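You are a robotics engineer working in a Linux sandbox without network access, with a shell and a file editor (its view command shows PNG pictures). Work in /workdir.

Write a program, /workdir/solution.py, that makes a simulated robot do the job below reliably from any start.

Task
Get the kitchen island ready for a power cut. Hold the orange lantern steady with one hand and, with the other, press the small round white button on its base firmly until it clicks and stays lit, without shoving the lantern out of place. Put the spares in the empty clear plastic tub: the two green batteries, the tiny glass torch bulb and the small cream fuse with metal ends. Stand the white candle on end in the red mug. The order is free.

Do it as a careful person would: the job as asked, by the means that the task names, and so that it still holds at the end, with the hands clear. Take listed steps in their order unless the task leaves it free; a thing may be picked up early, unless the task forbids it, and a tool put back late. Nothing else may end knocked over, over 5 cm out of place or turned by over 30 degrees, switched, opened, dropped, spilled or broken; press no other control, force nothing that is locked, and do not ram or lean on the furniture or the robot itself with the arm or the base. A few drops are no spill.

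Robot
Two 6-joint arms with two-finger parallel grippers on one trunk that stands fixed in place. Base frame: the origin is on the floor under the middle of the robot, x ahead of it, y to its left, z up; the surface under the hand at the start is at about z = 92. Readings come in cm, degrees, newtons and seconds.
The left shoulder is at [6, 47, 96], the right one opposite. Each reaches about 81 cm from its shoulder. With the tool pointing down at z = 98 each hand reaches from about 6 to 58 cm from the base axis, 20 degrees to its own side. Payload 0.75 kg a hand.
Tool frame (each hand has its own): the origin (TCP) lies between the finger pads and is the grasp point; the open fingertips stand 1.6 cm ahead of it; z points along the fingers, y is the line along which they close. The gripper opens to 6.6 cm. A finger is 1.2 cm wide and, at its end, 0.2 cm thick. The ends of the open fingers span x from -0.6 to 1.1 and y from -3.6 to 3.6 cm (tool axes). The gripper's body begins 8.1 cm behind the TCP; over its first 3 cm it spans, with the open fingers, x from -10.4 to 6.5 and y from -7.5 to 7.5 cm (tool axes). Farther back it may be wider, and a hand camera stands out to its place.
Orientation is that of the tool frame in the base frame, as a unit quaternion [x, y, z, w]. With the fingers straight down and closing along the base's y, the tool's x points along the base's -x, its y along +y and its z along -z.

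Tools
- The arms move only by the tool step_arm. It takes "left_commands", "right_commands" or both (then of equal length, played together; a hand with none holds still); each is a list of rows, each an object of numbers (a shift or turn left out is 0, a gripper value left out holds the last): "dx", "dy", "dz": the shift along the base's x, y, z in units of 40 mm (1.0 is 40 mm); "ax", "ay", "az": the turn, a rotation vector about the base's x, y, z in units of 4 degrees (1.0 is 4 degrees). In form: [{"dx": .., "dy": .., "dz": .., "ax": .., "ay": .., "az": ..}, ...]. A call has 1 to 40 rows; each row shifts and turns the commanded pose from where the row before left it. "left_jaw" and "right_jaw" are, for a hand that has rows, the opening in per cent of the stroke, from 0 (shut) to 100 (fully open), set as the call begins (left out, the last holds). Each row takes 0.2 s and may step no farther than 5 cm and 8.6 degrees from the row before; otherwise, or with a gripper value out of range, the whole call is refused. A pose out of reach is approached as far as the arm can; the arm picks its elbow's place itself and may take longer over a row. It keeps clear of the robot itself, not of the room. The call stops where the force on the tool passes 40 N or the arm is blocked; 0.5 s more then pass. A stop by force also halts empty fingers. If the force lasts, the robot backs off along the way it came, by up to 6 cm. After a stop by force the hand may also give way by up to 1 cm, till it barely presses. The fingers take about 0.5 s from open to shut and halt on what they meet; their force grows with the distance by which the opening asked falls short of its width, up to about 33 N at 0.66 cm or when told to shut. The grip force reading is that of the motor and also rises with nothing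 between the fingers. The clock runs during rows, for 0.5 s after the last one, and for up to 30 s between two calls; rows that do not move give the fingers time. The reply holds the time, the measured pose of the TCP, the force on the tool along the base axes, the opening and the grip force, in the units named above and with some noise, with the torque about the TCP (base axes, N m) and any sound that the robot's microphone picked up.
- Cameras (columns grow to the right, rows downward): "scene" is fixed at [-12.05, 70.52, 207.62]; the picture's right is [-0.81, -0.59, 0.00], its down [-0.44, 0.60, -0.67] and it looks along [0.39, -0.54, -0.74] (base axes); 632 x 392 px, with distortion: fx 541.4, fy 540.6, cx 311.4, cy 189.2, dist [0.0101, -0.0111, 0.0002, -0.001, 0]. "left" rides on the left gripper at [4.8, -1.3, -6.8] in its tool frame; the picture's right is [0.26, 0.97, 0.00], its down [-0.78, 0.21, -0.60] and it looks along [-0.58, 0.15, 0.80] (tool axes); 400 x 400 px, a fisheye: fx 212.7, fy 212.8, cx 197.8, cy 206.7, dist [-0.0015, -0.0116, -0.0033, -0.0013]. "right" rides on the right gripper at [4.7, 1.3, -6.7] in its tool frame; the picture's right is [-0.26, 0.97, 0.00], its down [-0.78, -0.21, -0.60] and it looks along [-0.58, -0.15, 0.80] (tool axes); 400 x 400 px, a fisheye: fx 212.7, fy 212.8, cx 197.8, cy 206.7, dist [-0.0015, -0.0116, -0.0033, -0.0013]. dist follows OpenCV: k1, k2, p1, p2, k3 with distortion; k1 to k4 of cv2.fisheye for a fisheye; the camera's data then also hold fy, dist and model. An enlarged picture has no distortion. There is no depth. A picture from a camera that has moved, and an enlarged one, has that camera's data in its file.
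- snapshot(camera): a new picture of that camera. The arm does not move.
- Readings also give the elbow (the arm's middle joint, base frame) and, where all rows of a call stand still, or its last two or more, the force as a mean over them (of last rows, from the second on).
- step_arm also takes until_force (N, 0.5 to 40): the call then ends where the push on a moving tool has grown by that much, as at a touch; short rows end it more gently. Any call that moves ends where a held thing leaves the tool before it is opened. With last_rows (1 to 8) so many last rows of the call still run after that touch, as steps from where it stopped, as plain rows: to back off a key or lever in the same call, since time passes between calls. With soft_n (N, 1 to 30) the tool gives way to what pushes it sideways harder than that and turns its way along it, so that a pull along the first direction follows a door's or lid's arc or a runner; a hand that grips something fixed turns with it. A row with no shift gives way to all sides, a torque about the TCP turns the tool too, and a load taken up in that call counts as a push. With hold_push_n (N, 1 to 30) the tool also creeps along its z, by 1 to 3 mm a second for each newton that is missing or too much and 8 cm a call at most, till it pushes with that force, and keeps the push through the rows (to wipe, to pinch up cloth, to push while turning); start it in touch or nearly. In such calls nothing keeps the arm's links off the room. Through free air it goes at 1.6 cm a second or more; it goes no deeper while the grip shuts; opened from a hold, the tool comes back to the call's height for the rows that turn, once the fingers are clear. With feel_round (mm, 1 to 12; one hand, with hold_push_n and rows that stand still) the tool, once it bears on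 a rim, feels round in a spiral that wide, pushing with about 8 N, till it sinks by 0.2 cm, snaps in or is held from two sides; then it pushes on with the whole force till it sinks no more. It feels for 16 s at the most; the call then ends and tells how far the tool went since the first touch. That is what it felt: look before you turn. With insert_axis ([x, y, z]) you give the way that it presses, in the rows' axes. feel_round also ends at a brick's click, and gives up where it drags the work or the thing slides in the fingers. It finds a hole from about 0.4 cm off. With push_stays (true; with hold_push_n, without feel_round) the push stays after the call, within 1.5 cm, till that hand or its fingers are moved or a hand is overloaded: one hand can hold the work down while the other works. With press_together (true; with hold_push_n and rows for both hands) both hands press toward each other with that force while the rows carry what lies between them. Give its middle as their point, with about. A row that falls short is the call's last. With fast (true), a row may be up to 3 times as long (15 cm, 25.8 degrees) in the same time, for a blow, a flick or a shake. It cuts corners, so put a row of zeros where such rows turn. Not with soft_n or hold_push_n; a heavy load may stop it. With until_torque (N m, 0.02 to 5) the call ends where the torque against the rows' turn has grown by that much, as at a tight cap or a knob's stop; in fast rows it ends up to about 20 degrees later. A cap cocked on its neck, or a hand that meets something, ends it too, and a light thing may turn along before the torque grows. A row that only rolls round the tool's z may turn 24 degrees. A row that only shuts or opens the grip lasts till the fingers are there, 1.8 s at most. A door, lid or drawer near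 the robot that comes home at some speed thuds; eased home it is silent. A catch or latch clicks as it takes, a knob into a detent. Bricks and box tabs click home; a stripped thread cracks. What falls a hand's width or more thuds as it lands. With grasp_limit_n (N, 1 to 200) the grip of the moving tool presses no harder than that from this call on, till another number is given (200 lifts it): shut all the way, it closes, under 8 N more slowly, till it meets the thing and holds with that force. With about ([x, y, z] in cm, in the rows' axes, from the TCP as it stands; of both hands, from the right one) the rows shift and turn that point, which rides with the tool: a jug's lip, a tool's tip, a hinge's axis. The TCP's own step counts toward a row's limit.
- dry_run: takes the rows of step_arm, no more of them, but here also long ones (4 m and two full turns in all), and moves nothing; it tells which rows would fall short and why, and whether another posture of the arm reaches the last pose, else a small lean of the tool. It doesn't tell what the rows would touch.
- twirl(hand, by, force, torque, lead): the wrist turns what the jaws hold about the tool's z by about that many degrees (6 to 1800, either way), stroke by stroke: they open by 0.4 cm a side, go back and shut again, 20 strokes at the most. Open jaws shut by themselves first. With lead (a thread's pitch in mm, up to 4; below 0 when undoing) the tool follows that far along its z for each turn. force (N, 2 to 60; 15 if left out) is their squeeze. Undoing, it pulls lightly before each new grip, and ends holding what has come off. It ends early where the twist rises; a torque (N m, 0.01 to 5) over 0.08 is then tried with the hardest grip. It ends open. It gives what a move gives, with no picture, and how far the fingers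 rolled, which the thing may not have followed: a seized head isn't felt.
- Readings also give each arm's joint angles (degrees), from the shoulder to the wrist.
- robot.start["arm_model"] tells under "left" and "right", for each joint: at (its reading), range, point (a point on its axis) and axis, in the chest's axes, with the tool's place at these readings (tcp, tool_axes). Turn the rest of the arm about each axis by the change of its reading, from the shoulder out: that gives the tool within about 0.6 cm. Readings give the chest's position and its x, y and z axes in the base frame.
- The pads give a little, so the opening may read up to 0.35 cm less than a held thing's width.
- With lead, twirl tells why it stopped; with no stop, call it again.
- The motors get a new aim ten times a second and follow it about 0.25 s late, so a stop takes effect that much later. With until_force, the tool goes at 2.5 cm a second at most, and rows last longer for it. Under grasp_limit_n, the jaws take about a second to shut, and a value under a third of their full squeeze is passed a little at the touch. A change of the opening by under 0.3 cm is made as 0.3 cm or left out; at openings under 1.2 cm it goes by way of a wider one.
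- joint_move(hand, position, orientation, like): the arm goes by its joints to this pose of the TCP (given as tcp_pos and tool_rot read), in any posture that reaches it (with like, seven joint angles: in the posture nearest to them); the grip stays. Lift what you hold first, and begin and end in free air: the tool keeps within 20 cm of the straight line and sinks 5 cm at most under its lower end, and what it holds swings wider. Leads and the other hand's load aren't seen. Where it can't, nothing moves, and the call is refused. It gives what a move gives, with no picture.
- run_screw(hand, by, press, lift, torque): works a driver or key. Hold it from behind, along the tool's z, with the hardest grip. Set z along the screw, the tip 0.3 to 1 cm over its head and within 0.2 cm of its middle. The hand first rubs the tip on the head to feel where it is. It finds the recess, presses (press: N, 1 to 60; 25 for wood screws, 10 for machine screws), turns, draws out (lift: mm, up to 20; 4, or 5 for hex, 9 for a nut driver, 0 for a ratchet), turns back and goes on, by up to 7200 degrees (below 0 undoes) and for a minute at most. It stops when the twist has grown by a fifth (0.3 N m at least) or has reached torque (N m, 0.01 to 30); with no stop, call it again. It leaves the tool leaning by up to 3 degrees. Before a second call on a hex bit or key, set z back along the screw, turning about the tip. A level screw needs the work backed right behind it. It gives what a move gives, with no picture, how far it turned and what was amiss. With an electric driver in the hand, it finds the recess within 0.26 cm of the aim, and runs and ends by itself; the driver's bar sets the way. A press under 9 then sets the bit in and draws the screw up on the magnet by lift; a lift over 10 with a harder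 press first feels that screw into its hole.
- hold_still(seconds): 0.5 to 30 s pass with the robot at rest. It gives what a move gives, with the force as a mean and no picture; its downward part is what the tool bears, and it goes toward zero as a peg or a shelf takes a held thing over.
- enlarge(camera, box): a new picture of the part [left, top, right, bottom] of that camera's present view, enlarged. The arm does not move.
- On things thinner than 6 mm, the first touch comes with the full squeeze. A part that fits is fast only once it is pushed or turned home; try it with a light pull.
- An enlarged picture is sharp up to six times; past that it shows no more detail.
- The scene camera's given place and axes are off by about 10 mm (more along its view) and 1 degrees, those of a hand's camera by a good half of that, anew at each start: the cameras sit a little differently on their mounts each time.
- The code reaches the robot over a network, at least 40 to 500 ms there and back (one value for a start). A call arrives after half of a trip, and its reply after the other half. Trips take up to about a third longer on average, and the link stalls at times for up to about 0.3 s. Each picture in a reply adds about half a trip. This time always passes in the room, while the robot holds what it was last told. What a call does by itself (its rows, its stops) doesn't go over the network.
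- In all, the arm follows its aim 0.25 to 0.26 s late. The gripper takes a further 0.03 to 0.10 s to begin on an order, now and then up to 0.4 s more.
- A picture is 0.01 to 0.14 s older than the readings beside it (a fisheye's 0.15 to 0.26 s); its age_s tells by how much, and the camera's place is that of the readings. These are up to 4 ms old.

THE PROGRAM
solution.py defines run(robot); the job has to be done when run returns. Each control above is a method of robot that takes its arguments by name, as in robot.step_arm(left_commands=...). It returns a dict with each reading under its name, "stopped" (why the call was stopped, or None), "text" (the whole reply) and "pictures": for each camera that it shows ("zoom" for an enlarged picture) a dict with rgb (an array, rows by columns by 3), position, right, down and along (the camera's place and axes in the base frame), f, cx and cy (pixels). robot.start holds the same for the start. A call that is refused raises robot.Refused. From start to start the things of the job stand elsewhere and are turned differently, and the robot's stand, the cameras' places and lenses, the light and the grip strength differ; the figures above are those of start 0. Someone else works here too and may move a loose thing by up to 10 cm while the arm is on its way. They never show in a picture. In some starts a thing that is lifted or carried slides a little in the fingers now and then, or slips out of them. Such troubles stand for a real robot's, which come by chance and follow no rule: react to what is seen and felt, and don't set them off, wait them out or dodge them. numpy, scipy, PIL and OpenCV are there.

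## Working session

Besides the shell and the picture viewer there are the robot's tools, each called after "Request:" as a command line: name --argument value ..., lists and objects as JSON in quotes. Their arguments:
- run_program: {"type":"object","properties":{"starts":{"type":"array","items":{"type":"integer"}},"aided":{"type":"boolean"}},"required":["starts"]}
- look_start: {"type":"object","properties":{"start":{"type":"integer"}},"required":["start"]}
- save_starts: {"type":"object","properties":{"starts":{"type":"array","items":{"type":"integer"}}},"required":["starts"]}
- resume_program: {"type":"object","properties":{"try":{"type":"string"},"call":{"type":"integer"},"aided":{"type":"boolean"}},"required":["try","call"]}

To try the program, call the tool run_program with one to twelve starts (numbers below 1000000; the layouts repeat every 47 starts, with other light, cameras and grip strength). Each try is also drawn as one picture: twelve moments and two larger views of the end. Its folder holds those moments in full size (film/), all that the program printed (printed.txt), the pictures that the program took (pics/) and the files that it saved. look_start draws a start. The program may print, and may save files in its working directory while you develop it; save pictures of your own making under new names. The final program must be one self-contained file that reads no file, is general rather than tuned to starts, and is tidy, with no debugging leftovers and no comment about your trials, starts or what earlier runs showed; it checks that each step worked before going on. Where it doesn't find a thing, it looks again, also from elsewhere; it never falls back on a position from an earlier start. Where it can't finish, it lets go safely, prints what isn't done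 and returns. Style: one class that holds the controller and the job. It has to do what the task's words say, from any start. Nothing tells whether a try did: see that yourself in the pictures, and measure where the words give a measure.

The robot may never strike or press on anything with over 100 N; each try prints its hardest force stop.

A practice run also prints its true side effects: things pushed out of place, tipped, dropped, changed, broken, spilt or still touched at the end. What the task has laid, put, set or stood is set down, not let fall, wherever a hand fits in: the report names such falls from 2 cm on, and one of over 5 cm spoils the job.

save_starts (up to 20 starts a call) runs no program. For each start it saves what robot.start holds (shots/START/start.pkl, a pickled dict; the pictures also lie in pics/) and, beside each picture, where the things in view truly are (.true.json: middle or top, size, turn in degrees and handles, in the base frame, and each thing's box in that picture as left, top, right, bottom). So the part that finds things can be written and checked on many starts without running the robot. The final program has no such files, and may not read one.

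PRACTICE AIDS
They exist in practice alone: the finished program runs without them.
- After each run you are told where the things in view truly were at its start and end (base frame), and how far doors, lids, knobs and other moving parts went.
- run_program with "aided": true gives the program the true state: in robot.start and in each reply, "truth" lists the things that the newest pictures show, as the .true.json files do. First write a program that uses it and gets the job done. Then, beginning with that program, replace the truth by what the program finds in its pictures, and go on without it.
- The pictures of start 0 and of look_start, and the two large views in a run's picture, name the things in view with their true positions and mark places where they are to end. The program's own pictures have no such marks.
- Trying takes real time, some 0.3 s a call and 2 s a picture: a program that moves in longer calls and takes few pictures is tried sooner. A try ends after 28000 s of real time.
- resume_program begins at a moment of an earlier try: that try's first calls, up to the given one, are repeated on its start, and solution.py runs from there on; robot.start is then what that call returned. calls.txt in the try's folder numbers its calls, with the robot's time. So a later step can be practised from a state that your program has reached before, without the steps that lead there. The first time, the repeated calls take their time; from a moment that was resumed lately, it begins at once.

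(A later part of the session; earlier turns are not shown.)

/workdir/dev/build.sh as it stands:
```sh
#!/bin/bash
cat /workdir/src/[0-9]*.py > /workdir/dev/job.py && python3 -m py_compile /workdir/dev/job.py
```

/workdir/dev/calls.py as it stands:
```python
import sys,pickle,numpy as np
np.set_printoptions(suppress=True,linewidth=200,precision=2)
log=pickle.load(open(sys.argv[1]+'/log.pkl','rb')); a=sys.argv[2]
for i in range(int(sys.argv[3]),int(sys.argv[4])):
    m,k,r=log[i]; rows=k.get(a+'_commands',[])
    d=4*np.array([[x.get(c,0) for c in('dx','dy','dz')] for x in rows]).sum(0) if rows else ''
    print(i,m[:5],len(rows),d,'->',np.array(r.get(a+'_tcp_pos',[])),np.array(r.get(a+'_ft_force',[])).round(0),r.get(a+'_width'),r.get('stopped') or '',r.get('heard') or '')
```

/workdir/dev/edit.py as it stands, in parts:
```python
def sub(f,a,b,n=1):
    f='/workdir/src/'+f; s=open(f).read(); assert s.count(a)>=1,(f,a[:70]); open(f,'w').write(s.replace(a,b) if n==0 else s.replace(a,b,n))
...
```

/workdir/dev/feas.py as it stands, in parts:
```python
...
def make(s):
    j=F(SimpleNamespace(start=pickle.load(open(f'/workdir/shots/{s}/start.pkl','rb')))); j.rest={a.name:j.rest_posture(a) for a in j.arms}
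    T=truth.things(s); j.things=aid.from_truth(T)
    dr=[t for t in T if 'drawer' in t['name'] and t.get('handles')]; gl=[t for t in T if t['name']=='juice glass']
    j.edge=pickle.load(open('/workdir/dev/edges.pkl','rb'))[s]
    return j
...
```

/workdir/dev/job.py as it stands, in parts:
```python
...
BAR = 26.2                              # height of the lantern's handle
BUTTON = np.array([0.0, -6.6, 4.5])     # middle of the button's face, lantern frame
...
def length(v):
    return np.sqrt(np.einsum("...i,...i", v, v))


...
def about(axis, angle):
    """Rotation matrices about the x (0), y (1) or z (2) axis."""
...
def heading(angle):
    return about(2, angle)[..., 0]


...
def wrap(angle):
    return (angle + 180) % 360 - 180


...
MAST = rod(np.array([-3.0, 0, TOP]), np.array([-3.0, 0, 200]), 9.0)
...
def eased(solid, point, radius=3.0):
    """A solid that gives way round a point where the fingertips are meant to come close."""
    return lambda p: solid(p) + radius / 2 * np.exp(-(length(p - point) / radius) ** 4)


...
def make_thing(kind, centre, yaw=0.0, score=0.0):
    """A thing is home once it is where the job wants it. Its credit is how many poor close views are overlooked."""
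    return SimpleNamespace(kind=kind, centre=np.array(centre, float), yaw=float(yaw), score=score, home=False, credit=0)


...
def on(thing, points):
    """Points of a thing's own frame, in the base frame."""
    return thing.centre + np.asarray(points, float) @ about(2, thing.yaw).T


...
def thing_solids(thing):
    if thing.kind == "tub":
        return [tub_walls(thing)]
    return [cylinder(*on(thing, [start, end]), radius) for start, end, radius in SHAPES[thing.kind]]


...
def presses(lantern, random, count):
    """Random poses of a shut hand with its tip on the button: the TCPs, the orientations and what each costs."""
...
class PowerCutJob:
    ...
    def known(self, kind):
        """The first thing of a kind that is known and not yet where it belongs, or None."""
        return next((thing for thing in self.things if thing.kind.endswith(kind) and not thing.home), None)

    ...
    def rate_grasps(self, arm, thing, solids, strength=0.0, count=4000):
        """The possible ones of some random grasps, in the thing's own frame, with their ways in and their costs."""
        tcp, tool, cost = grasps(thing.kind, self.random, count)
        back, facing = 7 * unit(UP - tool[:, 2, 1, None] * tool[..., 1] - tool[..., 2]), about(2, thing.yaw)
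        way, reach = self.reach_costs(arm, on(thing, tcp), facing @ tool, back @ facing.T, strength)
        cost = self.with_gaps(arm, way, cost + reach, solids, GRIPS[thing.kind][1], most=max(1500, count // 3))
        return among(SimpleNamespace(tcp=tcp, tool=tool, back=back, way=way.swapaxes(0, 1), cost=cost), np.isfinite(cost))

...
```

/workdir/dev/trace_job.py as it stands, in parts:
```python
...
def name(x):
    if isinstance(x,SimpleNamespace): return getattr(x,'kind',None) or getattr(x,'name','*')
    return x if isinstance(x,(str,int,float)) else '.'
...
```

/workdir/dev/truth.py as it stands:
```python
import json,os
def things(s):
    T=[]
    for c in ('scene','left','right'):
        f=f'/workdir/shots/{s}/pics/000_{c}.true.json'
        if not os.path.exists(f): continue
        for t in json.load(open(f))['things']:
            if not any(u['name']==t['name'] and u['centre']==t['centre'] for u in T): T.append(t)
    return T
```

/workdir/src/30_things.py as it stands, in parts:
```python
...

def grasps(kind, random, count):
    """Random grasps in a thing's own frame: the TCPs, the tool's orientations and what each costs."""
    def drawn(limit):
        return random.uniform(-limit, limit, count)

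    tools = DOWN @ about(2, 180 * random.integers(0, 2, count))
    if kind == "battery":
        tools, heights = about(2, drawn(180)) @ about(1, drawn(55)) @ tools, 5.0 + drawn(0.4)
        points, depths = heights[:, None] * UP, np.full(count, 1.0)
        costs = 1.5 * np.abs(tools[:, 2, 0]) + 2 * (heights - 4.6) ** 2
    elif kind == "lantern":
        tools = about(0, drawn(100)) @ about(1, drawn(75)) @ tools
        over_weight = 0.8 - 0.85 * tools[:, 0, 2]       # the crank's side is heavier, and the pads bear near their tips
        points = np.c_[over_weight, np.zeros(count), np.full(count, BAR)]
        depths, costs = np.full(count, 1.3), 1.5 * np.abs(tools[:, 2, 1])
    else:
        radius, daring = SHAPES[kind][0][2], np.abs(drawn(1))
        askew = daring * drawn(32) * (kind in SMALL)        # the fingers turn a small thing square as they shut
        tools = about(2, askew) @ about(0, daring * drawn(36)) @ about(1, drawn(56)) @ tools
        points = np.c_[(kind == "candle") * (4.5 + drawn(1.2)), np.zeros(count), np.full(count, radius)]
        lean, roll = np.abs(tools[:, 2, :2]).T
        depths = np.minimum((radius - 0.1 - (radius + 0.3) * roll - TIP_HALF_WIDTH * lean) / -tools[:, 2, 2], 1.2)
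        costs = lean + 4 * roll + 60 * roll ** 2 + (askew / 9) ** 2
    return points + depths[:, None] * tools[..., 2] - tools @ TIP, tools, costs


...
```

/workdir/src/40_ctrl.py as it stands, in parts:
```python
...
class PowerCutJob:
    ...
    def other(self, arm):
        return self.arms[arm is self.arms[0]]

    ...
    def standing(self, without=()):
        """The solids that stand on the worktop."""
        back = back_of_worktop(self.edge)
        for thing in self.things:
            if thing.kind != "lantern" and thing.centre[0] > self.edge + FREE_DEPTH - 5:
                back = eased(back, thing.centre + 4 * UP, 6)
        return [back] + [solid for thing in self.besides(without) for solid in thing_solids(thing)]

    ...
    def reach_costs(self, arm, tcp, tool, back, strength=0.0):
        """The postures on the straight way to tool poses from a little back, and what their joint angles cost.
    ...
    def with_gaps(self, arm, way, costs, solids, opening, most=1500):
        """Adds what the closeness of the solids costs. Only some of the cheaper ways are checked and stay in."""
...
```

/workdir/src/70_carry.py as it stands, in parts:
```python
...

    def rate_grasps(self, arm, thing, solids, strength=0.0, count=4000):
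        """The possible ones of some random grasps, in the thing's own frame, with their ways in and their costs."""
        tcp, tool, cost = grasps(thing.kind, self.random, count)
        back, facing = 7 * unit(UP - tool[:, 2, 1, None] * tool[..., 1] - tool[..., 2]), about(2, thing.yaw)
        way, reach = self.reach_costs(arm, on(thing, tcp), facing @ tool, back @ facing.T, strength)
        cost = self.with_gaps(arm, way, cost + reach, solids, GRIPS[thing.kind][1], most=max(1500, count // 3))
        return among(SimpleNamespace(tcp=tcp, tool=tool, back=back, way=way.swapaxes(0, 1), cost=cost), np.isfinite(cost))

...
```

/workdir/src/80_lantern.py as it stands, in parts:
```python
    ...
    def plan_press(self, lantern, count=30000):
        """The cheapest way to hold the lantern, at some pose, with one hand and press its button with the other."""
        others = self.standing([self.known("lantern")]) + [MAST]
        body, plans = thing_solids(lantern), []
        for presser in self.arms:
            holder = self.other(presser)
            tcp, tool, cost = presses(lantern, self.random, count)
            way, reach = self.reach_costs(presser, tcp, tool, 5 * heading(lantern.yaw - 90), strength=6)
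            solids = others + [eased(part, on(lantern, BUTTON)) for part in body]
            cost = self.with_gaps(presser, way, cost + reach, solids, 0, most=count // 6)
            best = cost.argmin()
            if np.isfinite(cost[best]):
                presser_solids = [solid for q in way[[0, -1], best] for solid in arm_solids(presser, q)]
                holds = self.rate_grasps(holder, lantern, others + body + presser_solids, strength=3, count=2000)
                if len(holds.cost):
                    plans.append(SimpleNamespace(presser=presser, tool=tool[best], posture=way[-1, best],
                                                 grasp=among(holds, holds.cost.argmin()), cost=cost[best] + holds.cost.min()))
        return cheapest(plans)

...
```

View /workdir/runs/022_start29/film.png

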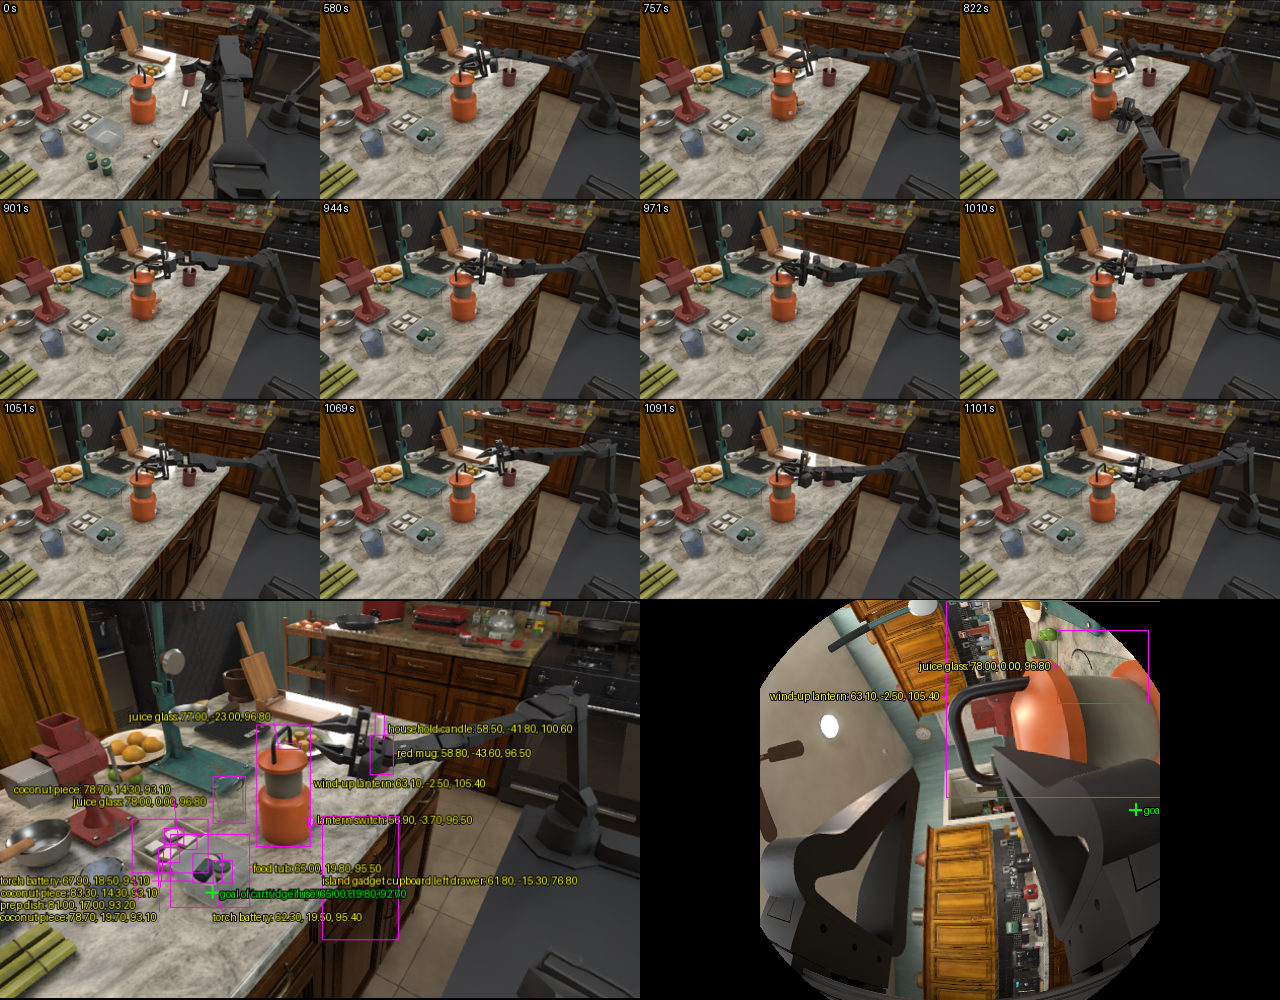

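```bash
cd /workdir; python3 dev/calls.py runs/022_start29 right 300 320; python3 dev/calls.py runs/022_start29 right 625 660; grep -E "before set down|bear \[0. 0. 6|jaw right 0" runs/022_start29/log.txt | cut -c1-200 | tail -42
```

```text
300 enlar 0  -> [] [] None  
301 step_ 24 [30.7  40.17 -0.7 ] -> [ 56.86  -7.13 119.41] [-14.  -8.  -2.] 3.77  
302 enlar 0  -> [] [] None  
303 snaps 0  -> [] [] None  
304 step_ 7 [ 3.2   1.53 -0.8 ] -> [ 59.78  -5.3  118.65] [-20. -10.  -6.] 3.77  
305 step_ 7 [ 2.32  1.36 -0.49] -> [ 62.13  -3.97 118.25] [-22. -12.  -8.] 3.77  
306 step_ 3 [0. 0. 0.] -> [ 62.18  -3.94 118.19] [-24. -12.  -0.] 0.99  
307 snaps 0  -> [] [] None  
308 step_ 5 [-1.13 -0.89  4.66] -> [ 62.2   -4.14 118.4 ] [-22. -11. -15.] 0.97  
309 step_ 5 [-0.28 -0.3   1.38] -> [ 62.24  -4.12 118.67] [  7.   6. -10.] 0.97  
310 snaps 0  -> [] [] None  
311 step_ 32 [ 0.11  1.52 -3.71] -> [ 62.29  -4.12 118.25] [3. 2. 1.] 0.99 stopped in row 5 (right hand): the force on the tool passed its limit at 40 N (the readings are from after the stop); the commanded pose is now the measured one 
312 hold_ 0  -> [ 62.31  -4.14 118.24] [2. 1. 2.] 0.97  
313 snaps 0  -> [] [] None  
314 step_ 5 [ 0.02 -0.02 -0.01] -> [ 62.33  -4.16 118.23] [-2. -2. -2.] 0.97  
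315 snaps 0  -> [] [] None  
316 step_ 3 [0. 0. 0.] -> [ 62.31  -4.13 118.23] [6. 2. 4.] 3.77  
317 step_ 9 [-2.92 -2.69  1.41] -> [ 59.93  -6.26 118.06] [23. 12.  4.] 3.77  
318 step_ 6 [-2.86 -2.33  1.06] -> [ 57.03  -8.78 119.55] [20.  9.  3.] 3.77  
319 snaps 0  -> [] [] None  
625 step_ 24 [30.09 41.14 -0.86] -> [ 56.06  -6.03 119.29] [-12. -13.  -1.] 3.83  
626 enlar 0  -> [] [] None  
627 snaps 0  -> [] [] None  
628 step_ 8 [ 3.94  0.78 -0.6 ] -> [ 60.05  -5.1  118.57] [-13. -13.  -3.] 3.83  
629 step_ 7 [ 2.51  0.9  -0.33] -> [ 62.53  -4.25 118.2 ] [-16. -17.  -5.] 3.83  
630 step_ 3 [0. 0. 0.] -> [ 62.54  -4.23 118.3 ] [-16. -16.  -0.] 0.97  
631 snaps 0  -> [] [] None  
632 step_ 5 [-1.22 -0.87  4.79] -> [ 62.64  -4.39 118.37] [ -9.  -9. -10.] 0.99  
633 step_ 5 [-0.38 -0.18  1.33] -> [ 62.69  -4.45 118.6 ] [ -2.  -5. -14.] 0.99  
634 snaps 0  -> [] [] None  
635 step_ 31 [ 1.18  1.29 -3.58] -> [ 62.61  -3.78 118.23] [9. 5. 5.] 0.99 stopped in row 20 (right hand): the force on the tool passed its limit at 40 N (the readings are from after the stop); the commanded pose is now the measured one 
636 hold_ 0  -> [ 62.61  -3.77 118.23] [7. 3. 5.] 0.99  
637 snaps 0  -> [] [] None  
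638 step_ 5 [-0.    0.01  0.  ] -> [ 62.61  -3.77 118.23] [6. 4. 4.] 0.99  
639 snaps 0  -> [] [] None  
640 step_ 3 [0. 0. 0.] -> [ 62.63  -3.78 118.24] [6. 3. 4.] 3.77  
641 step_ 9 [-3.4  -2.09  1.33] -> [ 59.75  -5.54 118.1 ] [22. 17.  6.] 3.77  
642 step_ 6 [-2.86 -2.1   0.84] -> [ 56.8   -7.64 119.46] [17. 17.  6.] 3.77  
643 snaps 0  -> [] [] None  
644 step_ 21 [-29.83 -38.9   -1.36] -> [ 26.66 -47.17 120.81] [8. 2. 9.] 3.77  
645 snaps 0  -> [] [] None  
646 enlar 0  -> [] [] None  
647 step_ 26 [29.49 42.57 -2.49] -> [ 55.74  -5.05 117.64] [-12. -14.  -3.] 3.77  
648 enlar 0  -> [] [] None  
649 snaps 0  -> [] [] None  
650 step_ 8 [3.97 0.69 0.2 ] -> [ 59.48  -3.82 117.68] [-16. -14.  -3.] 3.77  
651 step_ 7 [2.75 0.56 0.42] -> [ 62.27  -3.13 118.02] [-13. -12.   0.] 3.77  
652 step_ 3 [0. 0. 0.] -> [ 62.27  -3.14 118.26] [-13. -10.   2.] 0.97  
653 snaps 0  -> [] [] None  
654 step_ 5 [-1.11 -1.22  4.87] -> [ 62.25  -3.14 118.29] [  6.   4. -11.] 0.97  
655 step_ 5 [-0.3  -0.35  1.23] -> [ 62.26  -3.16 118.3 ] [ 16.  16. -12.] 0.97  
656 snaps 0  -> [] [] None  
657 step_ 13 [ 0.04  0.35 -1.07] -> [ 62.22  -3.25 118.3 ] [-13. -13.  -2.] 0.99 stopped in row 3 (right hand): the force on the tool passed its limit at 40 N (the readings are from after the stop); the commanded pose is now the measured one 
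658 hold_ 0  -> [ 62.22  -3.2  118.3 ] [-4. -4. -0.] 0.97  
659 snaps 0  -> [] [] None  
 310    539s   bear [0. 0. 6.] moved [ 0.05 -0.18  0.48] F [  5.75   4.65 -10.17] [([62.7, -3.2, 105.9], -62.0, 1), -0.0]
 313    542s  before set down [([62.7, -3.2, 105.4], -64.0, 0), -0.0] 0.97
 330    575s   jaw right 0 -> 0.73 F 22.1 tip [64.55 -3.1  25.8 ] z [ 0.68  0.71 -0.18] q [  33.   37.   42.   32.   24. -119.]
 333    578s  before set down [([62.8, -3.1, 105.5], -64.0, 0), -0.0] 0.73
 352    616s    jaw right 0 -> 0.97 F 22.3 tip [63.88 -4.03 26.32] z [0.88 0.47 0.02] q [ 40.  32.  59.  80. -12.  10.]
 356    619s   bear [0. 0. 6.] moved [-0.   -0.02  0.06] F [ 3.54  3.72 -5.63] [([62.7, -3.2, 105.7], -64.0, 0), -0.0]
 358    622s   before set down [([62.4, -3.6, 105.4], -81.0, 0), -0.0] 0.97
 375    652s    jaw right 0 -> 0.99 F 21.5 tip [63.27 -5.06 26.19] z [0.86 0.5  0.11] q [  39.   30.   66. -142.   16.   50.]
 379    655s   bear [0. 0. 6.] moved [-0.08  0.08  0.3 ] F [ -1.3    1.1  -14.62] [([62.5, -3.7, 105.7], -81.0, 1), -0.0]
 381    660s   before set down [([62.2, -4.2, 105.4], -105.0, 0), -0.0] 0.97
 395    684s    jaw right 0 -> 1.02 F 21.8 tip [62.76 -5.9  25.76] z [ 0.74  0.62 -0.26] q [ 35.  29.  54.  14.  23. -83.]
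 399    688s   bear [0. 0. 6.] moved [ 0.18 -0.23  0.15] F [ -3.03  -2.78 -14.41] [([62.3, -4.4, 105.6], -96.0, 0), -0.0]
 401    694s   before set down [([61.9, -4.0, 105.5], -114.0, 1), -0.0] 1.0
 415    718s    jaw right 0 -> 1.09 F 21.7 tip [62.58 -4.87 25.47] z [ 0.55  0.81 -0.22] q [29. 34. 48. 52. 34. 90.]
 419    721s   bear [0. 0. 6.] moved [ 0.09 -0.1   0.37] F [-10.75  -5.06 -19.46] [([62.5, -3.5, 105.8], -105.0, 3), -0.0]
 421    727s   before set down [([62.4, -4.4, 105.8], -124.0, 4), -0.0] 1.05
 438    754s    jaw right 0 -> 1.05 F 21.7 tip [63.77 -5.37 25.76] z [ 0.73  0.66 -0.17] q [ 34.  31.  54.  29.  18. -82.]
 442    757s   bear [0. 0. 6.] moved [-0.02  0.01  0.22] F [12.44  8.26 -3.97] [([63.5, -4.1, 105.6], -116.0, 1), -0.0]
 445    761s  before set down [([63.6, -4.3, 105.5], -116.0, 1), -0.0] 1.04
 462    790s   jaw right 0 -> 1.05 F 22.4 tip [63.91 -5.4  25.7 ] z [ 0.61  0.77 -0.2 ] q [ 30.  34.  46.  47.  30. -90.]
 491    826s  before set down [([63.5, -4.2, 105.4], -110.0, 0), -0.0] 1.05
 509    862s    jaw right 0 -> 0.97 F 21.6 tip [63.91 -4.94 26.08] z [0.97 0.21 0.11] q [  46.   38.   53. -104.   35.    8.]
 513    865s   bear [0. 0. 6.] moved [ 0.11 -0.17  0.18] F [  9.53  10.41 -11.43] [([63.6, -4.2, 105.5], -110.0, 0), -0.0]
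 518    872s  before set down [([63.7, -3.7, 105.5], -107.0, 1), -0.0] 0.97
 533    897s    jaw right 0 -> 0.99 F 21.9 tip [64.42 -5.72 25.85] z [ 0.89  0.41 -0.18] q [ 40.  33.  50. -42.  23. -38.]
 537    901s   bear [0. 0. 6.] moved [ 0.03 -0.15  0.27] F [  1.2   -0.09 -12.5 ] [([63.7, -4.2, 105.7], -103.0, 0), -0.0]
 539    908s   before set down [([63.4, -3.6, 105.4], -87.0, 0), -0.0] 0.99
 555    935s    jaw right 0 -> 0.97 F 22.1 tip [64.6  -4.53 26.18] z [0.93 0.36 0.07] q [ 42.  35.  57.  74. -22.  14.]
 559    938s   bear [0. 0. 6.] moved [ 0.24 -0.49  0.14] F [  5.54   6.17 -10.81] [([63.7, -4.0, 105.6], -87.0, 1), -0.0]
 563    944s  before set down [([63.1, -3.1, 105.5], -87.0, 1), -0.0] 0.99
 579    971s    jaw right 0 -> 0.99 F 21.9 tip [64.28 -4.39 26.17] z [0.97 0.23 0.07] q [ 45.  38.  51.  84. -32.   4.]
 583    974s   bear [0. 0. 6.] moved [ 0.25 -0.39  0.07] F [14.99 15.75 -9.65] [([63.3, -3.6, 105.5], -87.0, 1), -0.0]
 586    977s  before set down [([63.2, -3.5, 105.5], -86.0, 0), -0.0] 0.99
 605   1010s    jaw right 0 -> 0.94 F 22.4 tip [64.81 -4.5  26.3 ] z [0.91 0.39 0.11] q [  41.   35.   58. -119.   20. -155.]
 609   1014s   bear [0. 0. 6.] moved [ 0.07 -0.23  0.08] F [ 8.55  6.8  -9.94] [([63.2, -3.5, 105.5], -87.0, 1), -0.0]
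 614   1021s  before set down [([63.2, -3.1, 105.5], -86.0, 1), -0.0] 0.73
 630   1051s    jaw right 0 -> 0.97 F 21.9 tip [64.48 -4.45 25.87] z [ 0.89  0.44 -0.15] q [ 40.  34.  49. -43.  20. 136.]
 634   1055s   bear [0. 0. 6.] moved [ 0.15 -0.22  0.3 ] F [ -2.96  -4.32 -14.13] [([63.4, -3.4, 105.7], -86.0, 0), -0.0]
 637   1061s  before set down [([63.0, -2.6, 105.4], -80.0, 0), -0.0] 0.99
 652   1088s    jaw right 0 -> 0.97 F 22.6 tip [64.58 -4.08 26.18] z [0.94 0.34 0.09] q [  43.   36.   54. -105.   24.   14.]
 656   1091s   bear [0. 0. 6.] moved [-0.01 -0.02  0.04] F [ 14.78  14.62 -12.51] [([63.1, -2.6, 105.4], -80.0, 0), -0.0]
 659   1094s  before set down [([63.0, -2.6, 105.5], -79.0, 0), -0.0] 0.97
```

```bash
cd /workdir; (timeout 560 python3 dev/feas.py $(seq 0 16) > /tmp/f0.txt 2>&1 &) ; timeout 560 python3 dev/feas.py $(seq 17 33) > /tmp/f1.txt 2>&1; sleep 20; cat /tmp/f0.txt /tmp/f1.txt
```

```text
 0 e30 3s L[50.4 -5.7]166 shift 0.0 turn 59 left 2.1 bend 104/79  [r 10/10 lift0 y0.4 b50]
 1 e35 2s L[55. -3.]-120 shift 0.0 turn 0 left 2.1 bend 101/66 
 2 e30 4s L[ 48.9 -12.1]57 shift 0.0 turn 150 left 2.5 bend 100/91  [r 19/26 lift0 y-0.9 b59] [r 7/7 lift0 y-0.0 b68]
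 3 e33 3s L[55.7 -4. ]176 shift 2.4 turn 92 left 3.8 bend 87/66  [r 12/16 lift0 y0.6 b50] [r 4/4 lift0 y0.3 b72]
 4 e30 9s L[ 48.1 -21.1]67 shift 0.0 turn 140 left 2.9 bend 82/100  [r 23/24 lift0 y0.9 b58] [r 1/1 lift0 y0.0 b105]
 5 e35 2s L[50.2  7.1]-100 shift 0.0 turn 0 right 3.9 bend 75/70 
 6 e45 5s L[64.3 -9.8]-77 shift 0.0 turn -67 left 4.5 bend 77/54  [r 9/12 lift0 y1.0 b47] [r 3/3 lift0 y0.2 b53]
 7 e39 2s L[61.2  9. ]178 shift 1.9 turn 120 right 3.4 bend 84/55  [l 10/21 lift0 y-1.0 b48] [l 10/11 lift0 y-1.0 b49] [l 1/1 lift0 y-0.0 b49]
 8 e38 1s L[54.9 -1. ]3 shift 0.0 turn 0 right 4.5 bend 95/52 
 9 e39 8s L[57.8 -8.6]4 shift 0.0 turn -121 left 2.7 bend 85/64  [r 12/21 lift0 y0.9 b49] [r 9/9 lift0 y0.9 b54]
10 e34 8s L[ 50.5 -12.4]-44 shift 0.0 turn -55 left 2.7 bend 78/73  [r 10/10 lift0 y0.8 b62]
11 e35 1s L[55.1 -4.6]-174 shift 0.0 turn 0 left 3.4 bend 91/54 
12 e30 5s L[ 48.6 -18.8]138 shift 0.0 turn 78 left 2.7 bend 83/91  [r 14/14 lift0 y0.5 b60]
13 e30 1s L[ 49.5 -10.9]-70 shift 0.0 turn 0 left 5.5 bend 60/76 
14 e30 3s L[ 58.  -26.7]176 shift 14.2 turn 64 left 4.0 bend 70/101  [r 15/15 lift2 y0.1 b87]
15 e46 2s L[52.7 -5.7]-114 shift 0.0 turn 0 left 2.0 bend 95/74 
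16 e34 10s L[ 53.  -19.8]109 shift 0.0 turn 98 left 3.7 bend 78/85  [r 17/17 lift0 y0.8 b57]
17 e30 6s L[ 46.1 -19.3]122 shift 0.0 turn 103 left 2.5 bend 82/101  [r 18/18 lift0 y0.6 b58]
18 e34 2s L[ 55.2 -17.1]-110 shift 0.0 turn 0 left 4.4 bend 69/76 
19 e34 2s L[ 54.1 -10.4]58 shift 7.3 turn -58 right 4.6 bend 123/54  [r 10/10 lift2 y0.5 b67]
20 e38 1s L[56.8  4.1]-120 shift 0.0 turn 0 left 4.9 bend 111/46 
21 e34 8s L[ 53.4 -14.8]-4 shift 0.0 turn -131 left 2.6 bend 83/84  [r 18/22 lift0 y-0.9 b51] [r 4/4 lift0 y-0.0 b80]
22 e30 4s L[ 48.4 -12.6]66 shift 0.0 turn 150 left 2.2 bend 96/83  [r 19/26 lift0 y-0.9 b55] [r 7/7 lift0 y-0.0 b75]
23 e34 6s L[ 49.7 -10.5]-1 shift 0.0 turn -98 left 2.4 bend 83/71  [r 17/17 lift0 y-0.9 b58]
24 e30 4s L[ 48.2 -18.6]106 shift 0.0 turn 110 left 2.7 bend 84/91  [r 19/19 lift0 y0.8 b62]
25 e30 2s L[46.8 -8.3]-148 shift 0.0 turn 0 left 2.3 bend 107/87 
26 e35 7s L[ 52.1 -21.4]98 shift 0.0 turn 109 left 4.2 bend 76/90  [r 19/19 lift0 y0.8 b58]
27 e34 6s L[ 53.  -18.4]172 shift 0.0 turn 44 left 3.2 bend 78/85  [r 8/8 lift0 y0.0 b77]
28 e30 1s L[ 48.6 -10.5]-177 shift 0.0 turn 0 left 3.5 bend 85/79 
29 e43 10s L[62.1 -1.6]-35 shift 0.0 turn -100 left 4.7 bend 93/45  STUCK
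30 e30 8s L[ 48.8 -20.5]146 shift 0.0 turn 61 left 2.9 bend 84/93  [r 11/11 lift0 y-0.0 b68]
31 e34 2s L[56.4 -5. ]-174 shift 2.4 turn 82 left 3.9 bend 86/68  [r 13/14 lift0 y-0.0 b49] [r 1/1 lift0 y-0.2 b54]
32 e33 1s L[47.6 -2.1]24 shift 0.0 turn 0 right 6.4 bend 64/66 
33 e35 1s L[56.3 -4.3]-174 shift 0.0 turn 0 left 8.2 bend 73/53 
```

```bash
cd /workdir; cat > dev/why.py <<'E'
import sys; sys.path.insert(0,'/workdir/dev')
from feas import *
for s in map(int,sys.argv[1:]):
    j=make(s); j.things=[t for t in j.things if t.kind in('lantern','tub','mug')]
    m=j.known('mug'); j.things.append(make_thing('standing candle',m.centre)); L=j.known('lantern')
    others=j.standing([L])+[MAST]; body=thing_solids(L); out=f'{s:2d} L{L.centre[:2]}{L.yaw:.0f} btn {wrap(L.yaw-90):.0f}:'
    for presser in j.arms:
        holder=j.other(presser)
        tcp,tool,cost=presses(L,j.random,30000)
        way,reach=j.reach_costs(presser,tcp,tool,5*heading(L.yaw-90),strength=6)
        solids=others+[eased(p,on(L,BUTTON)) for p in body]
        c=j.with_gaps(presser,way,cost+reach,solids,0,most=5000)
        h=j.rate_grasps(holder,L,others+body,strength=3,count=4000)
        out+=f' | {presser.name[0]} press reach {np.isfinite(cost+reach).sum()} ok {np.isfinite(c).sum()} {c.min():.1f}; {holder.name[0]} hold {len(h.cost)} {h.cost.min() if len(h.cost) else 0:.1f} d{length((L.centre-holder.shoulder)[:2]):.0f}'
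    print(out,flush=True)
print(j.arms[0].links,j.arms[0].crook,j.arms[0].low,j.arms[0].high)
E
python3 dev/why.py $(seq 0 33)
```

```text
 0 L[50.4 -5.7]166 btn 76: | l press reach 5332 ok 1 11.0; r hold 561 2.2 d61 | r press reach 0 ok 0 inf; l hold 197 3.8 d69
 1 L[55. -3.]-120 btn 150: | l press reach 9660 ok 1515 1.0; r hold 354 1.2 d66 | r press reach 3024 ok 1212 1.9; l hold 147 4.0 d70
 2 L[ 48.9 -12.1]57 btn -33: | l press reach 0 ok 0 inf; r hold 817 0.8 d55 | r press reach 453 ok 0 inf; l hold 35 5.7 d73
 3 L[55.7 -4. ]176 btn 86: | l press reach 5423 ok 0 inf; r hold 367 2.7 d66 | r press reach 0 ok 0 inf; l hold 94 4.5 d71
 4 L[ 48.1 -21.1]67 btn -23: | l press reach 0 ok 0 inf; r hold 1031 0.8 d49 | r press reach 89 ok 0 inf; l hold 0 0.0 d80
 5 L[50.2  7.1]-100 btn 170: | l press reach 10158 ok 1756 0.9; r hold 160 3.9 d70 | r press reach 3790 ok 1481 1.8; l hold 607 2.2 d60
 6 L[64.3 -9.8]-77 btn -167: | l press reach 368 ok 30 9.0; r hold 184 3.4 d69 | r press reach 9751 ok 1684 0.9; l hold 0 0.0 d81
 7 L[61.2  9. ]178 btn 88: | l press reach 5526 ok 6 7.6; r hold 0 0.0 d79 | r press reach 0 ok 0 inf; l hold 283 2.4 d67
 8 L[54.9 -1. ]3 btn -87: | l press reach 0 ok 0 inf; r hold 315 2.9 d67 | r press reach 6984 ok 1420 1.1; l hold 173 3.4 d69
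 9 L[57.8 -8.6]4 btn -86: | l press reach 0 ok 0 inf; r hold 420 1.7 d64 | r press reach 6625 ok 227 2.1; l hold 0 0.0 d76
10 L[ 50.5 -12.4]-44 btn -134: | l press reach 0 ok 0 inf; r hold 829 2.1 d56 | r press reach 10123 ok 1660 1.0; l hold 0 0.0 d74
11 L[55.1 -4.6]-174 btn 96: | l press reach 7108 ok 996 1.7; r hold 391 1.7 d65 | r press reach 0 ok 0 inf; l hold 94 4.2 d71
12 L[ 48.6 -18.8]138 btn 48: | l press reach 33 ok 0 inf; r hold 925 1.9 d51 | r press reach 0 ok 0 inf; l hold 0 0.0 d78
13 L[ 49.5 -10.9]-70 btn -160: | l press reach 971 ok 270 3.6; r hold 789 2.1 d57 | r press reach 10179 ok 1649 0.8; l hold 5 7.7 d72
14 L[ 58.  -26.7]176 btn 86: | l press reach 0 ok 0 inf; r hold 755 0.8 d56 | r press reach 36 ok 0 inf; l hold 0 0.0 d90
15 L[52.7 -5.7]-114 btn 156: | l press reach 8984 ok 1646 1.0; r hold 497 1.0 d62 | r press reach 5811 ok 2017 1.3; l hold 113 4.4 d70
16 L[ 53.  -19.8]109 btn 19: | l press reach 0 ok 0 inf; r hold 791 2.1 d54 | r press reach 0 ok 0 inf; l hold 0 0.0 d82
17 L[ 46.1 -19.3]122 btn 32: | l press reach 0 ok 0 inf; r hold 1019 1.9 d49 | r press reach 0 ok 0 inf; l hold 0 0.0 d77
18 L[ 55.2 -17.1]-110 btn 160: | l press reach 3130 ok 813 3.6; r hold 697 1.0 d58 | r press reach 9684 ok 1871 0.9; l hold 0 0.0 d81
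19 L[ 54.1 -10.4]58 btn -32: | l press reach 0 ok 0 inf; r hold 594 0.9 d60 | r press reach 0 ok 0 inf; l hold 3 8.2 d75
20 L[56.8  4.1]-120 btn 150: | l press reach 9876 ok 1559 1.0; r hold 41 3.9 d72 | r press reach 791 ok 192 3.6; l hold 308 2.8 d66
21 L[ 53.4 -14.8]-4 btn -94: | l press reach 0 ok 0 inf; r hold 738 1.0 d57 | r press reach 9615 ok 0 inf; l hold 0 0.0 d78
22 L[ 48.4 -12.6]66 btn -24: | l press reach 0 ok 0 inf; r hold 833 0.8 d55 | r press reach 47 ok 0 inf; l hold 28 5.5 d73
23 L[ 49.7 -10.5]-1 btn -91: | l press reach 0 ok 0 inf; r hold 742 1.0 d57 | r press reach 9926 ok 12 3.9; l hold 36 5.8 d72
24 L[ 48.2 -18.6]106 btn 16: | l press reach 0 ok 0 inf; r hold 928 1.7 d51 | r press reach 0 ok 0 inf; l hold 0 0.0 d78
25 L[46.8 -8.3]-148 btn 122: | l press reach 9811 ok 1145 1.3; r hold 754 0.8 d56 | r press reach 874 ok 285 2.6; l hold 202 3.2 d69
26 L[ 52.1 -21.4]98 btn 8: | l press reach 0 ok 0 inf; r hold 858 1.8 d53 | r press reach 0 ok 0 inf; l hold 0 0.0 d82
27 L[ 53.  -18.4]172 btn 82: | l press reach 1787 ok 0 inf; r hold 776 0.9 d55 | r press reach 0 ok 0 inf; l hold 0 0.0 d81
28 L[ 48.6 -10.5]-177 btn 93: | l press reach 7616 ok 327 2.7; r hold 744 0.9 d56 | r press reach 0 ok 0 inf; l hold 86 4.2 d72
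29 L[62.1 -1.6]-35 btn -125: | l press reach 0 ok 0 inf; r hold 69 5.5 d72 | r press reach 9314 ok 1609 1.1; l hold 0 0.0 d74
30 L[ 48.8 -20.5]146 btn 56: | l press reach 168 ok 0 inf; r hold 952 1.3 d50 | r press reach 0 ok 0 inf; l hold 0 0.0 d80
31 L[56.4 -5. ]-174 btn 96: | l press reach 6547 ok 0 inf; r hold 354 1.8 d66 | r press reach 0 ok 0 inf; l hold 52 5.0 d72
32 L[47.6 -2.1]24 btn -66: | l press reach 0 ok 0 inf; r hold 577 1.0 d61 | r press reach 5900 ok 53 3.6; l hold 364 2.6 d64
33 L[56.3 -4.3]-174 btn 96: | l press reach 6734 ok 10 5.4; r hold 327 2.1 d66 | r press reach 0 ok 0 inf; l hold 73 4.5 d72
[30.6 30.  20. ] 11.22679950080924 [-175. -104.    2. -175. -105. -175.] [175.  70. 178. 175. 126. 175.]
```

```bash
cd /workdir; grep -E "before set down|bear \[0. 0. 6|jaw (left|right) 0 -> (0.[5-9]|1.0)|plan_stroke|let_go_of|see_lantern" runs/022_start7/log.txt | awk '$1>200' | cut -c1-190; python3 - <<'E'
import sys; sys.path.insert(0,'dev')
import truth
for t in truth.things(7):
    if 'lantern' in t['name']: print(t)
E
```

```text
 205    368s  see_lantern lantern(61.3,8.9,0.0,177) 0.68 err(0.1,-0.1,-1) z13.4 t0
 206    368s  see_lantern lantern(61.3,8.9,0.0,177) 0.68 err(0.1,-0.1,-1) z13.4 t0
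 206    368s  plan_stroke left 10/18 lift 0 cost 1.6 y_z -0.94
 209    381s    see_lantern lantern(61.3,8.9,0.0,177) 0.32 err(0.1,-0.1,-1) z13.4 t0
 213    386s    jaw left 0 -> 0.92 F 22.3 tip [60.57  7.97 25.69] z [ 0.44 -0.85 -0.29] q [-24.  30.  50. -56.  46. -22.]
 217    390s   bear [0. 0. 6.] moved [ 0.1  -0.05  0.16] F [  0.71  -0.16 -13.77] [([61.3, 8.9, 105.6], 178.0, 0), -0.0]
 220    402s   before set down [([59.7, 9.1, 105.4], -123.0, 0), -0.0] 0.86
 226    408s   let_go_of_handle [([59.6, 9.2, 105.4], -122.0, 0), -0.0]
 228    417s  see_lantern lantern(59.7,9.2,0.0,-121) 0.75 err(0.1,-0.0,1) z13.4 t0
 228    417s  plan_stroke left 8/8 lift 0 cost 1.3 y_z 0.94
 230    426s    see_lantern lantern(59.7,9.2,0.0,-121) 0.18 err(0.1,-0.0,1) z13.4 t0
 234    431s    jaw left 0 -> 0.97 F 22.1 tip [60.    8.17 25.82] z [ 0.51 -0.8  -0.31] q [-27.  25.  57. -51.  39. 134.]
 238    434s   bear [0. 0. 6.] moved [-0.04 -0.04  0.09] F [ -3.64   1.23 -14.87] [([59.6, 9.1, 105.5], -122.0, 0), -0.0]
 241    444s   before set down [([59.2, 9.4, 105.4], -80.0, 0), -0.0] 0.99
 247    451s   let_go_of_handle [([59.2, 9.4, 105.4], -80.0, 0), -0.0]
 249    459s  see_lantern lantern(59.3,9.3,0.0,-80) 0.63 err(0.1,-0.1,-0) z13.4 t0
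 252    472s   see_lantern lantern(59.3,9.3,0.0,-80) 0.29 err(0.1,-0.1,-0) z13.4 t0
 256    477s   jaw left 0 -> 0.97 F 21.9 tip [60.3   8.29 25.66] z [ 0.74 -0.57 -0.36] q [ -34.   22.   61.   -8.   28. -103.]
 296    521s  before set down [([59.2, 9.4, 105.4], -79.0, 0), -0.0] 0.97
 302    528s  let_go_of_handle [([59.2, 9.4, 105.4], -80.0, 0), -0.0]
 307    544s  see_lantern lantern(59.3,9.4,0.0,-80) 0.64 err(0.1,-0.0,0) z13.4 t0
 307    544s  plan_stroke left 10/18 lift 0 cost 1.6 y_z 0.95
 309    553s    see_lantern lantern(59.3,9.4,0.0,-80) 0.65 err(0.1,-0.0,0) z13.4 t0
 313    559s    jaw left 0 -> 0.99 F 22.0 tip [60.13  9.08 25.82] z [ 0.95 -0.08 -0.3 ] q [-47.  30.  50.  57.  50.  25.]
 317    562s   bear [0. 0. 6.] moved [0.04 0.   0.11] F [ -1.9    2.   -11.88] [([59.2, 9.3, 105.5], -80.0, 0), -0.0]
 320    574s   before set down [([59.8, 8.8, 105.4], -131.0, 0), -0.0] 0.99
 326    581s   let_go_of_handle [([59.9, 8.7, 105.4], -132.0, 0), -0.0]
 328    589s  see_lantern lantern(60.0,8.7,0.0,-131) 0.76 err(0.1,-0.0,1) z13.4 t0
 328    589s  plan_stroke left 9/9 lift 0 cost 1.2 y_z -0.95
 330    598s    see_lantern lantern(60.0,8.7,0.0,-131) 0.78 err(0.1,-0.0,1) z13.4 t0
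 334    603s    jaw left 0 -> 0.94 F 21.6 tip [60.15  7.26 25.66] z [ 0.94 -0.23 -0.27] q [ -45.   27.   57.   55.   38. -138.]
 337    605s   bear [0. 0. 6.] moved [-0.    0.02  0.05] F [-13.42  14.29 -20.14] [([59.8, 8.7, 105.5], -131.0, 0), -0.0]
 340    617s   before set down [([61.1, 8.8, 105.4], -170.0, 0), -0.0] 0.84
 346    624s   let_go_of_handle [([61.1, 8.8, 105.4], -171.0, 0), -0.0]
 348    632s  see_lantern lantern(61.2,8.8,0.0,-171) 0.73 err(0.1,-0.0,0) z13.4 t0
 348    632s  plan_stroke left 3/3 lift 0 cost 3.2 y_z -0.78
 350    641s    see_lantern lantern(61.3,8.8,0.0,-170) 0.43 err(0.2,-0.0,1) z13.4 t0
 355    647s    jaw left 0 -> 0.9 F 21.7 tip [60.51  7.92 25.28] z [ 0.85 -0.35 -0.38] q [-41.  26.  54.  29.  37. -89.]
 359    651s   bear [0. 0. 6.] moved [-0.02 -0.17  0.07] F [ 2.09 -1.41 -9.4 ] [([60.7, 8.9, 105.5], -160.0, 0), -0.0]
 361    654s   before set down [([61.1, 9.0, 105.4], -172.0, 0), -0.0] 0.9
 367    660s   let_go_of_handle [([61.1, 9.0, 105.4], -172.0, 0), -0.0]
 369    668s  see_lantern lantern(61.2,9.0,0.0,-173) 0.73 err(0.1,-0.0,-1) z13.4 t0
 369    668s  plan_stroke left 2/2 lift 0 cost 4.6 y_z -0.64
 371    678s    see_lantern lantern(61.2,9.1,0.0,-172) 0.69 err(0.1,0.1,0) z13.4 t0
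 375    683s    jaw left 0 -> 0.99 F 21.5 tip [60.77  8.75 25.4 ] z [ 0.94 -0.14 -0.3 ] q [ -45.   29.   52.   54.   45. -100.]
 379    686s   bear [0. 0. 6.] moved [-0.03  0.01  0.13] F [ -0.97   0.53 -14.55] [([61.2, 9.5, 105.6], -163.0, 0), -0.0]
 381    688s   before set down [([61.3, 9.1, 105.4], -174.0, 0), -0.0] 0.99
 387    694s   let_go_of_handle [([61.3, 9.1, 105.4], -174.0, 0), -0.0]
 389    703s  see_lantern lantern(61.5,9.1,0.0,-175) 0.72 err(0.2,0.0,-1) z13.4 t0
 389    703s  plan_stroke left 2/2 lift 0 cost 4.3 y_z -0.51
 391    712s    see_lantern lantern(61.4,9.2,0.0,-174) 0.76 err(0.1,0.1,-0) z13.4 t0
 395    717s    jaw left 0 -> 1.01 F 21.5 tip [60.95  9.01 25.45] z [ 0.96 -0.05 -0.26] q [-47.  32.  49.  61.  50. -96.]
 399    720s   bear [0. 0. 6.] moved [-0.01 -0.03  0.36] F [ -3.1    3.33 -15.72] [([61.4, 9.3, 105.8], -167.0, 1), -0.0]
 401    723s   before set down [([61.2, 9.0, 105.4], -176.0, 0), -0.0] 1.01
 407    729s   let_go_of_handle [([61.2, 9.0, 105.4], -176.0, 0), -0.0]
 409    737s  see_lantern lantern(61.3,8.9,0.0,-176) 0.71 err(0.1,-0.1,-0) z13.4 t0
 409    737s  plan_stroke left 2/2 lift 0 cost 4.0 y_z 0.30
 411    746s    see_lantern lantern(61.3,9.0,0.0,-176) 0.75 err(0.1,0.0,0) z13.4 t0
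 418    755s    jaw left 0 -> 0.99 F 21.6 tip [60.74  8.93 25.36] z [ 0.96 -0.02 -0.26] q [-48.  32.  49.  63.  52.  97.]
 422    758s   bear [0. 0. 6.] moved [-0.07 -0.16  0.04] F [ 9.68 -9.98 -9.27] [([61.1, 8.9, 105.5], -175.0, 0), -0.0]
 424    760s   before set down [([61.0, 8.8, 105.4], 179.0, 0), -0.0] 0.99
 430    766s   let_go_of_handle [([61.0, 8.9, 105.4], 179.0, 0), -0.0]
 432    775s  see_lantern lantern(61.1,8.8,0.0,178) 0.69 err(0.1,-0.1,-1) z13.4 t0
{'name': 'wind-up lantern', 'centre': [61.2, 9.0, 105.4], 'size': [12.0, 12.0, 26.8], 'yaw': 178.0, 'tilt': 0, 'foot_top_z': [92.0, 118.8], 'handles': [[61.2, 9.0, 118.2]], 'box': [288, 138, 336, 241]}
{'name': 'lantern switch', 'centre': [61.4, 15.3, 96.5], 'handles': [[61.5, 15.7, 96.5]], 'moves': 'slides', 'axis': [-0.04, -1.0, 0.0], 'now': -0.0, 'shut_open': [0.0, 0.4], 'box': [290, 221, 296, 229]}
{'name': 'lantern crank', 'centre': [52.3, 9.3, 95.5], 'handles': [[51.7, 9.4, 94.6]], 'moves': 'turns', 'axis': [1.0, -0.04, 0.0], 'pivot': [55.1, 9.2, 99.8], 'now': 0.0, 'shut_open': [0.0, 360.0], 'box': [327, 214, 342, 242]}
```

```bash
cd /workdir; cat dev/edit.py; PYTHONPATH=dev python3 - <<'E'
from edit import sub
sub('30_things.py','''def grasps(kind, random, count):
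    """Random grasps in a thing's own frame: the TCPs, the tool's orientations and what each costs."""
''','''def grasps(kind, random, count, lifting=True):
    """Random grasps in a thing's own frame: the TCPs, the tool's orientations and what each costs.

    A lantern that is not to be lifted may also be held by a corner of its handle.
    """
''')
sub('30_things.py','''        depths, costs = np.full(count, 1.3), 1.5 * np.abs(tools[:, 2, 1])
''','''        corner = (random.random(count) < 0.6) & (not lifting)
        round_it = about(1, corner * drawn(90))
        outward = round_it[..., 2]
        points[corner] = ([0, 0, BAR - 2] + 2 * outward + np.sign(outward) * [2.1, 0, 0])[corner]
        tools = round_it @ tools
        depths, costs = np.full(count, 1.3), 1.5 * np.abs(tools[:, 2, 1]) + 1.5 * corner
''')
sub('70_carry.py','''    def rate_grasps(self, arm, thing, solids, strength=0.0, count=4000):
        """The possible ones of some random grasps, in the thing's own frame, with their ways in and their costs."""
        tcp, tool, cost = grasps(thing.kind, self.random, count)
''','''    def rate_grasps(self, arm, thing, solids, strength=0.0, count=4000, lifting=True):
        """The possible ones of some random grasps, in the thing's own frame, with their ways in and their costs."""
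        tcp, tool, cost = grasps(thing.kind, self.random, count, lifting)
''')
sub('80_lantern.py','''holds = self.rate_grasps(holder, lantern, others + body + presser_solids, strength=3, count=2000)''','''holds = self.rate_grasps(holder, lantern, others + body + presser_solids, 3, count // 3 + 3000, lifting=False)''')
E
bash dev/build.sh; sed -i 's/strength=3,count=4000)/strength=3,count=12000,lifting=False)/' dev/why.py; python3 dev/why.py 6 9 10 13 21 23 29 18 20 33 8
```

```text
def sub(f,a,b,n=1):
    f='/workdir/src/'+f; s=open(f).read(); assert s.count(a)>=1,(f,a[:70]); open(f,'w').write(s.replace(a,b) if n==0 else s.replace(a,b,n))
def between(f,a,b,new):
    f='/workdir/src/'+f; s=open(f).read(); i=s.index(a); j=s.index(b,i+1) if b else len(s); open(f,'w').write(s[:i]+new+s[j:])
 6 L[64.3 -9.8]-77 btn -167: | l press reach 368 ok 30 9.0; r hold 472 3.4 d69 | r press reach 9746 ok 1697 1.0; l hold 0 0.0 d81
 9 L[57.8 -8.6]4 btn -86: | l press reach 0 ok 0 inf; r hold 1148 1.7 d64 | r press reach 6708 ok 236 2.2; l hold 57 4.3 d76
10 L[ 50.5 -12.4]-44 btn -134: | l press reach 0 ok 0 inf; r hold 1904 2.1 d56 | r press reach 10102 ok 1652 1.0; l hold 341 2.6 d74
13 L[ 49.5 -10.9]-70 btn -160: | l press reach 971 ok 270 3.6; r hold 1887 2.1 d57 | r press reach 10141 ok 1699 0.9; l hold 400 2.5 d72
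21 L[ 53.4 -14.8]-4 btn -94: | l press reach 0 ok 0 inf; r hold 1908 0.9 d57 | r press reach 9647 ok 0 inf; l hold 20 5.5 d78
23 L[ 49.7 -10.5]-1 btn -91: | l press reach 0 ok 0 inf; r hold 1916 0.9 d57 | r press reach 9904 ok 13 3.3; l hold 254 3.2 d72
29 L[62.1 -1.6]-35 btn -125: | l press reach 0 ok 0 inf; r hold 168 4.7 d72 | r press reach 9439 ok 1655 1.1; l hold 336 2.6 d74
18 L[ 55.2 -17.1]-110 btn 160: | l press reach 3130 ok 813 3.6; r hold 1857 0.9 d58 | r press reach 9659 ok 1864 0.9; l hold 0 0.0 d81
20 L[56.8  4.1]-120 btn 150: | l press reach 9876 ok 1559 1.0; r hold 493 2.5 d72 | r press reach 799 ok 218 3.9; l hold 722 2.8 d66
33 L[56.3 -4.3]-174 btn 96: | l press reach 6734 ok 10 5.4; r hold 1021 2.1 d66 | r press reach 0 ok 0 inf; l hold 306 2.9 d72
 8 L[54.9 -1. ]3 btn -87: | l press reach 0 ok 0 inf; r hold 861 2.5 d67 | r press reach 7027 ok 1451 1.1; l hold 667 2.6 d69
[30.6 30.  20. ] 11.237314435449179 [-175. -104.    2. -175. -105. -175.] [175.  70. 178. 175. 126. 175.]
```

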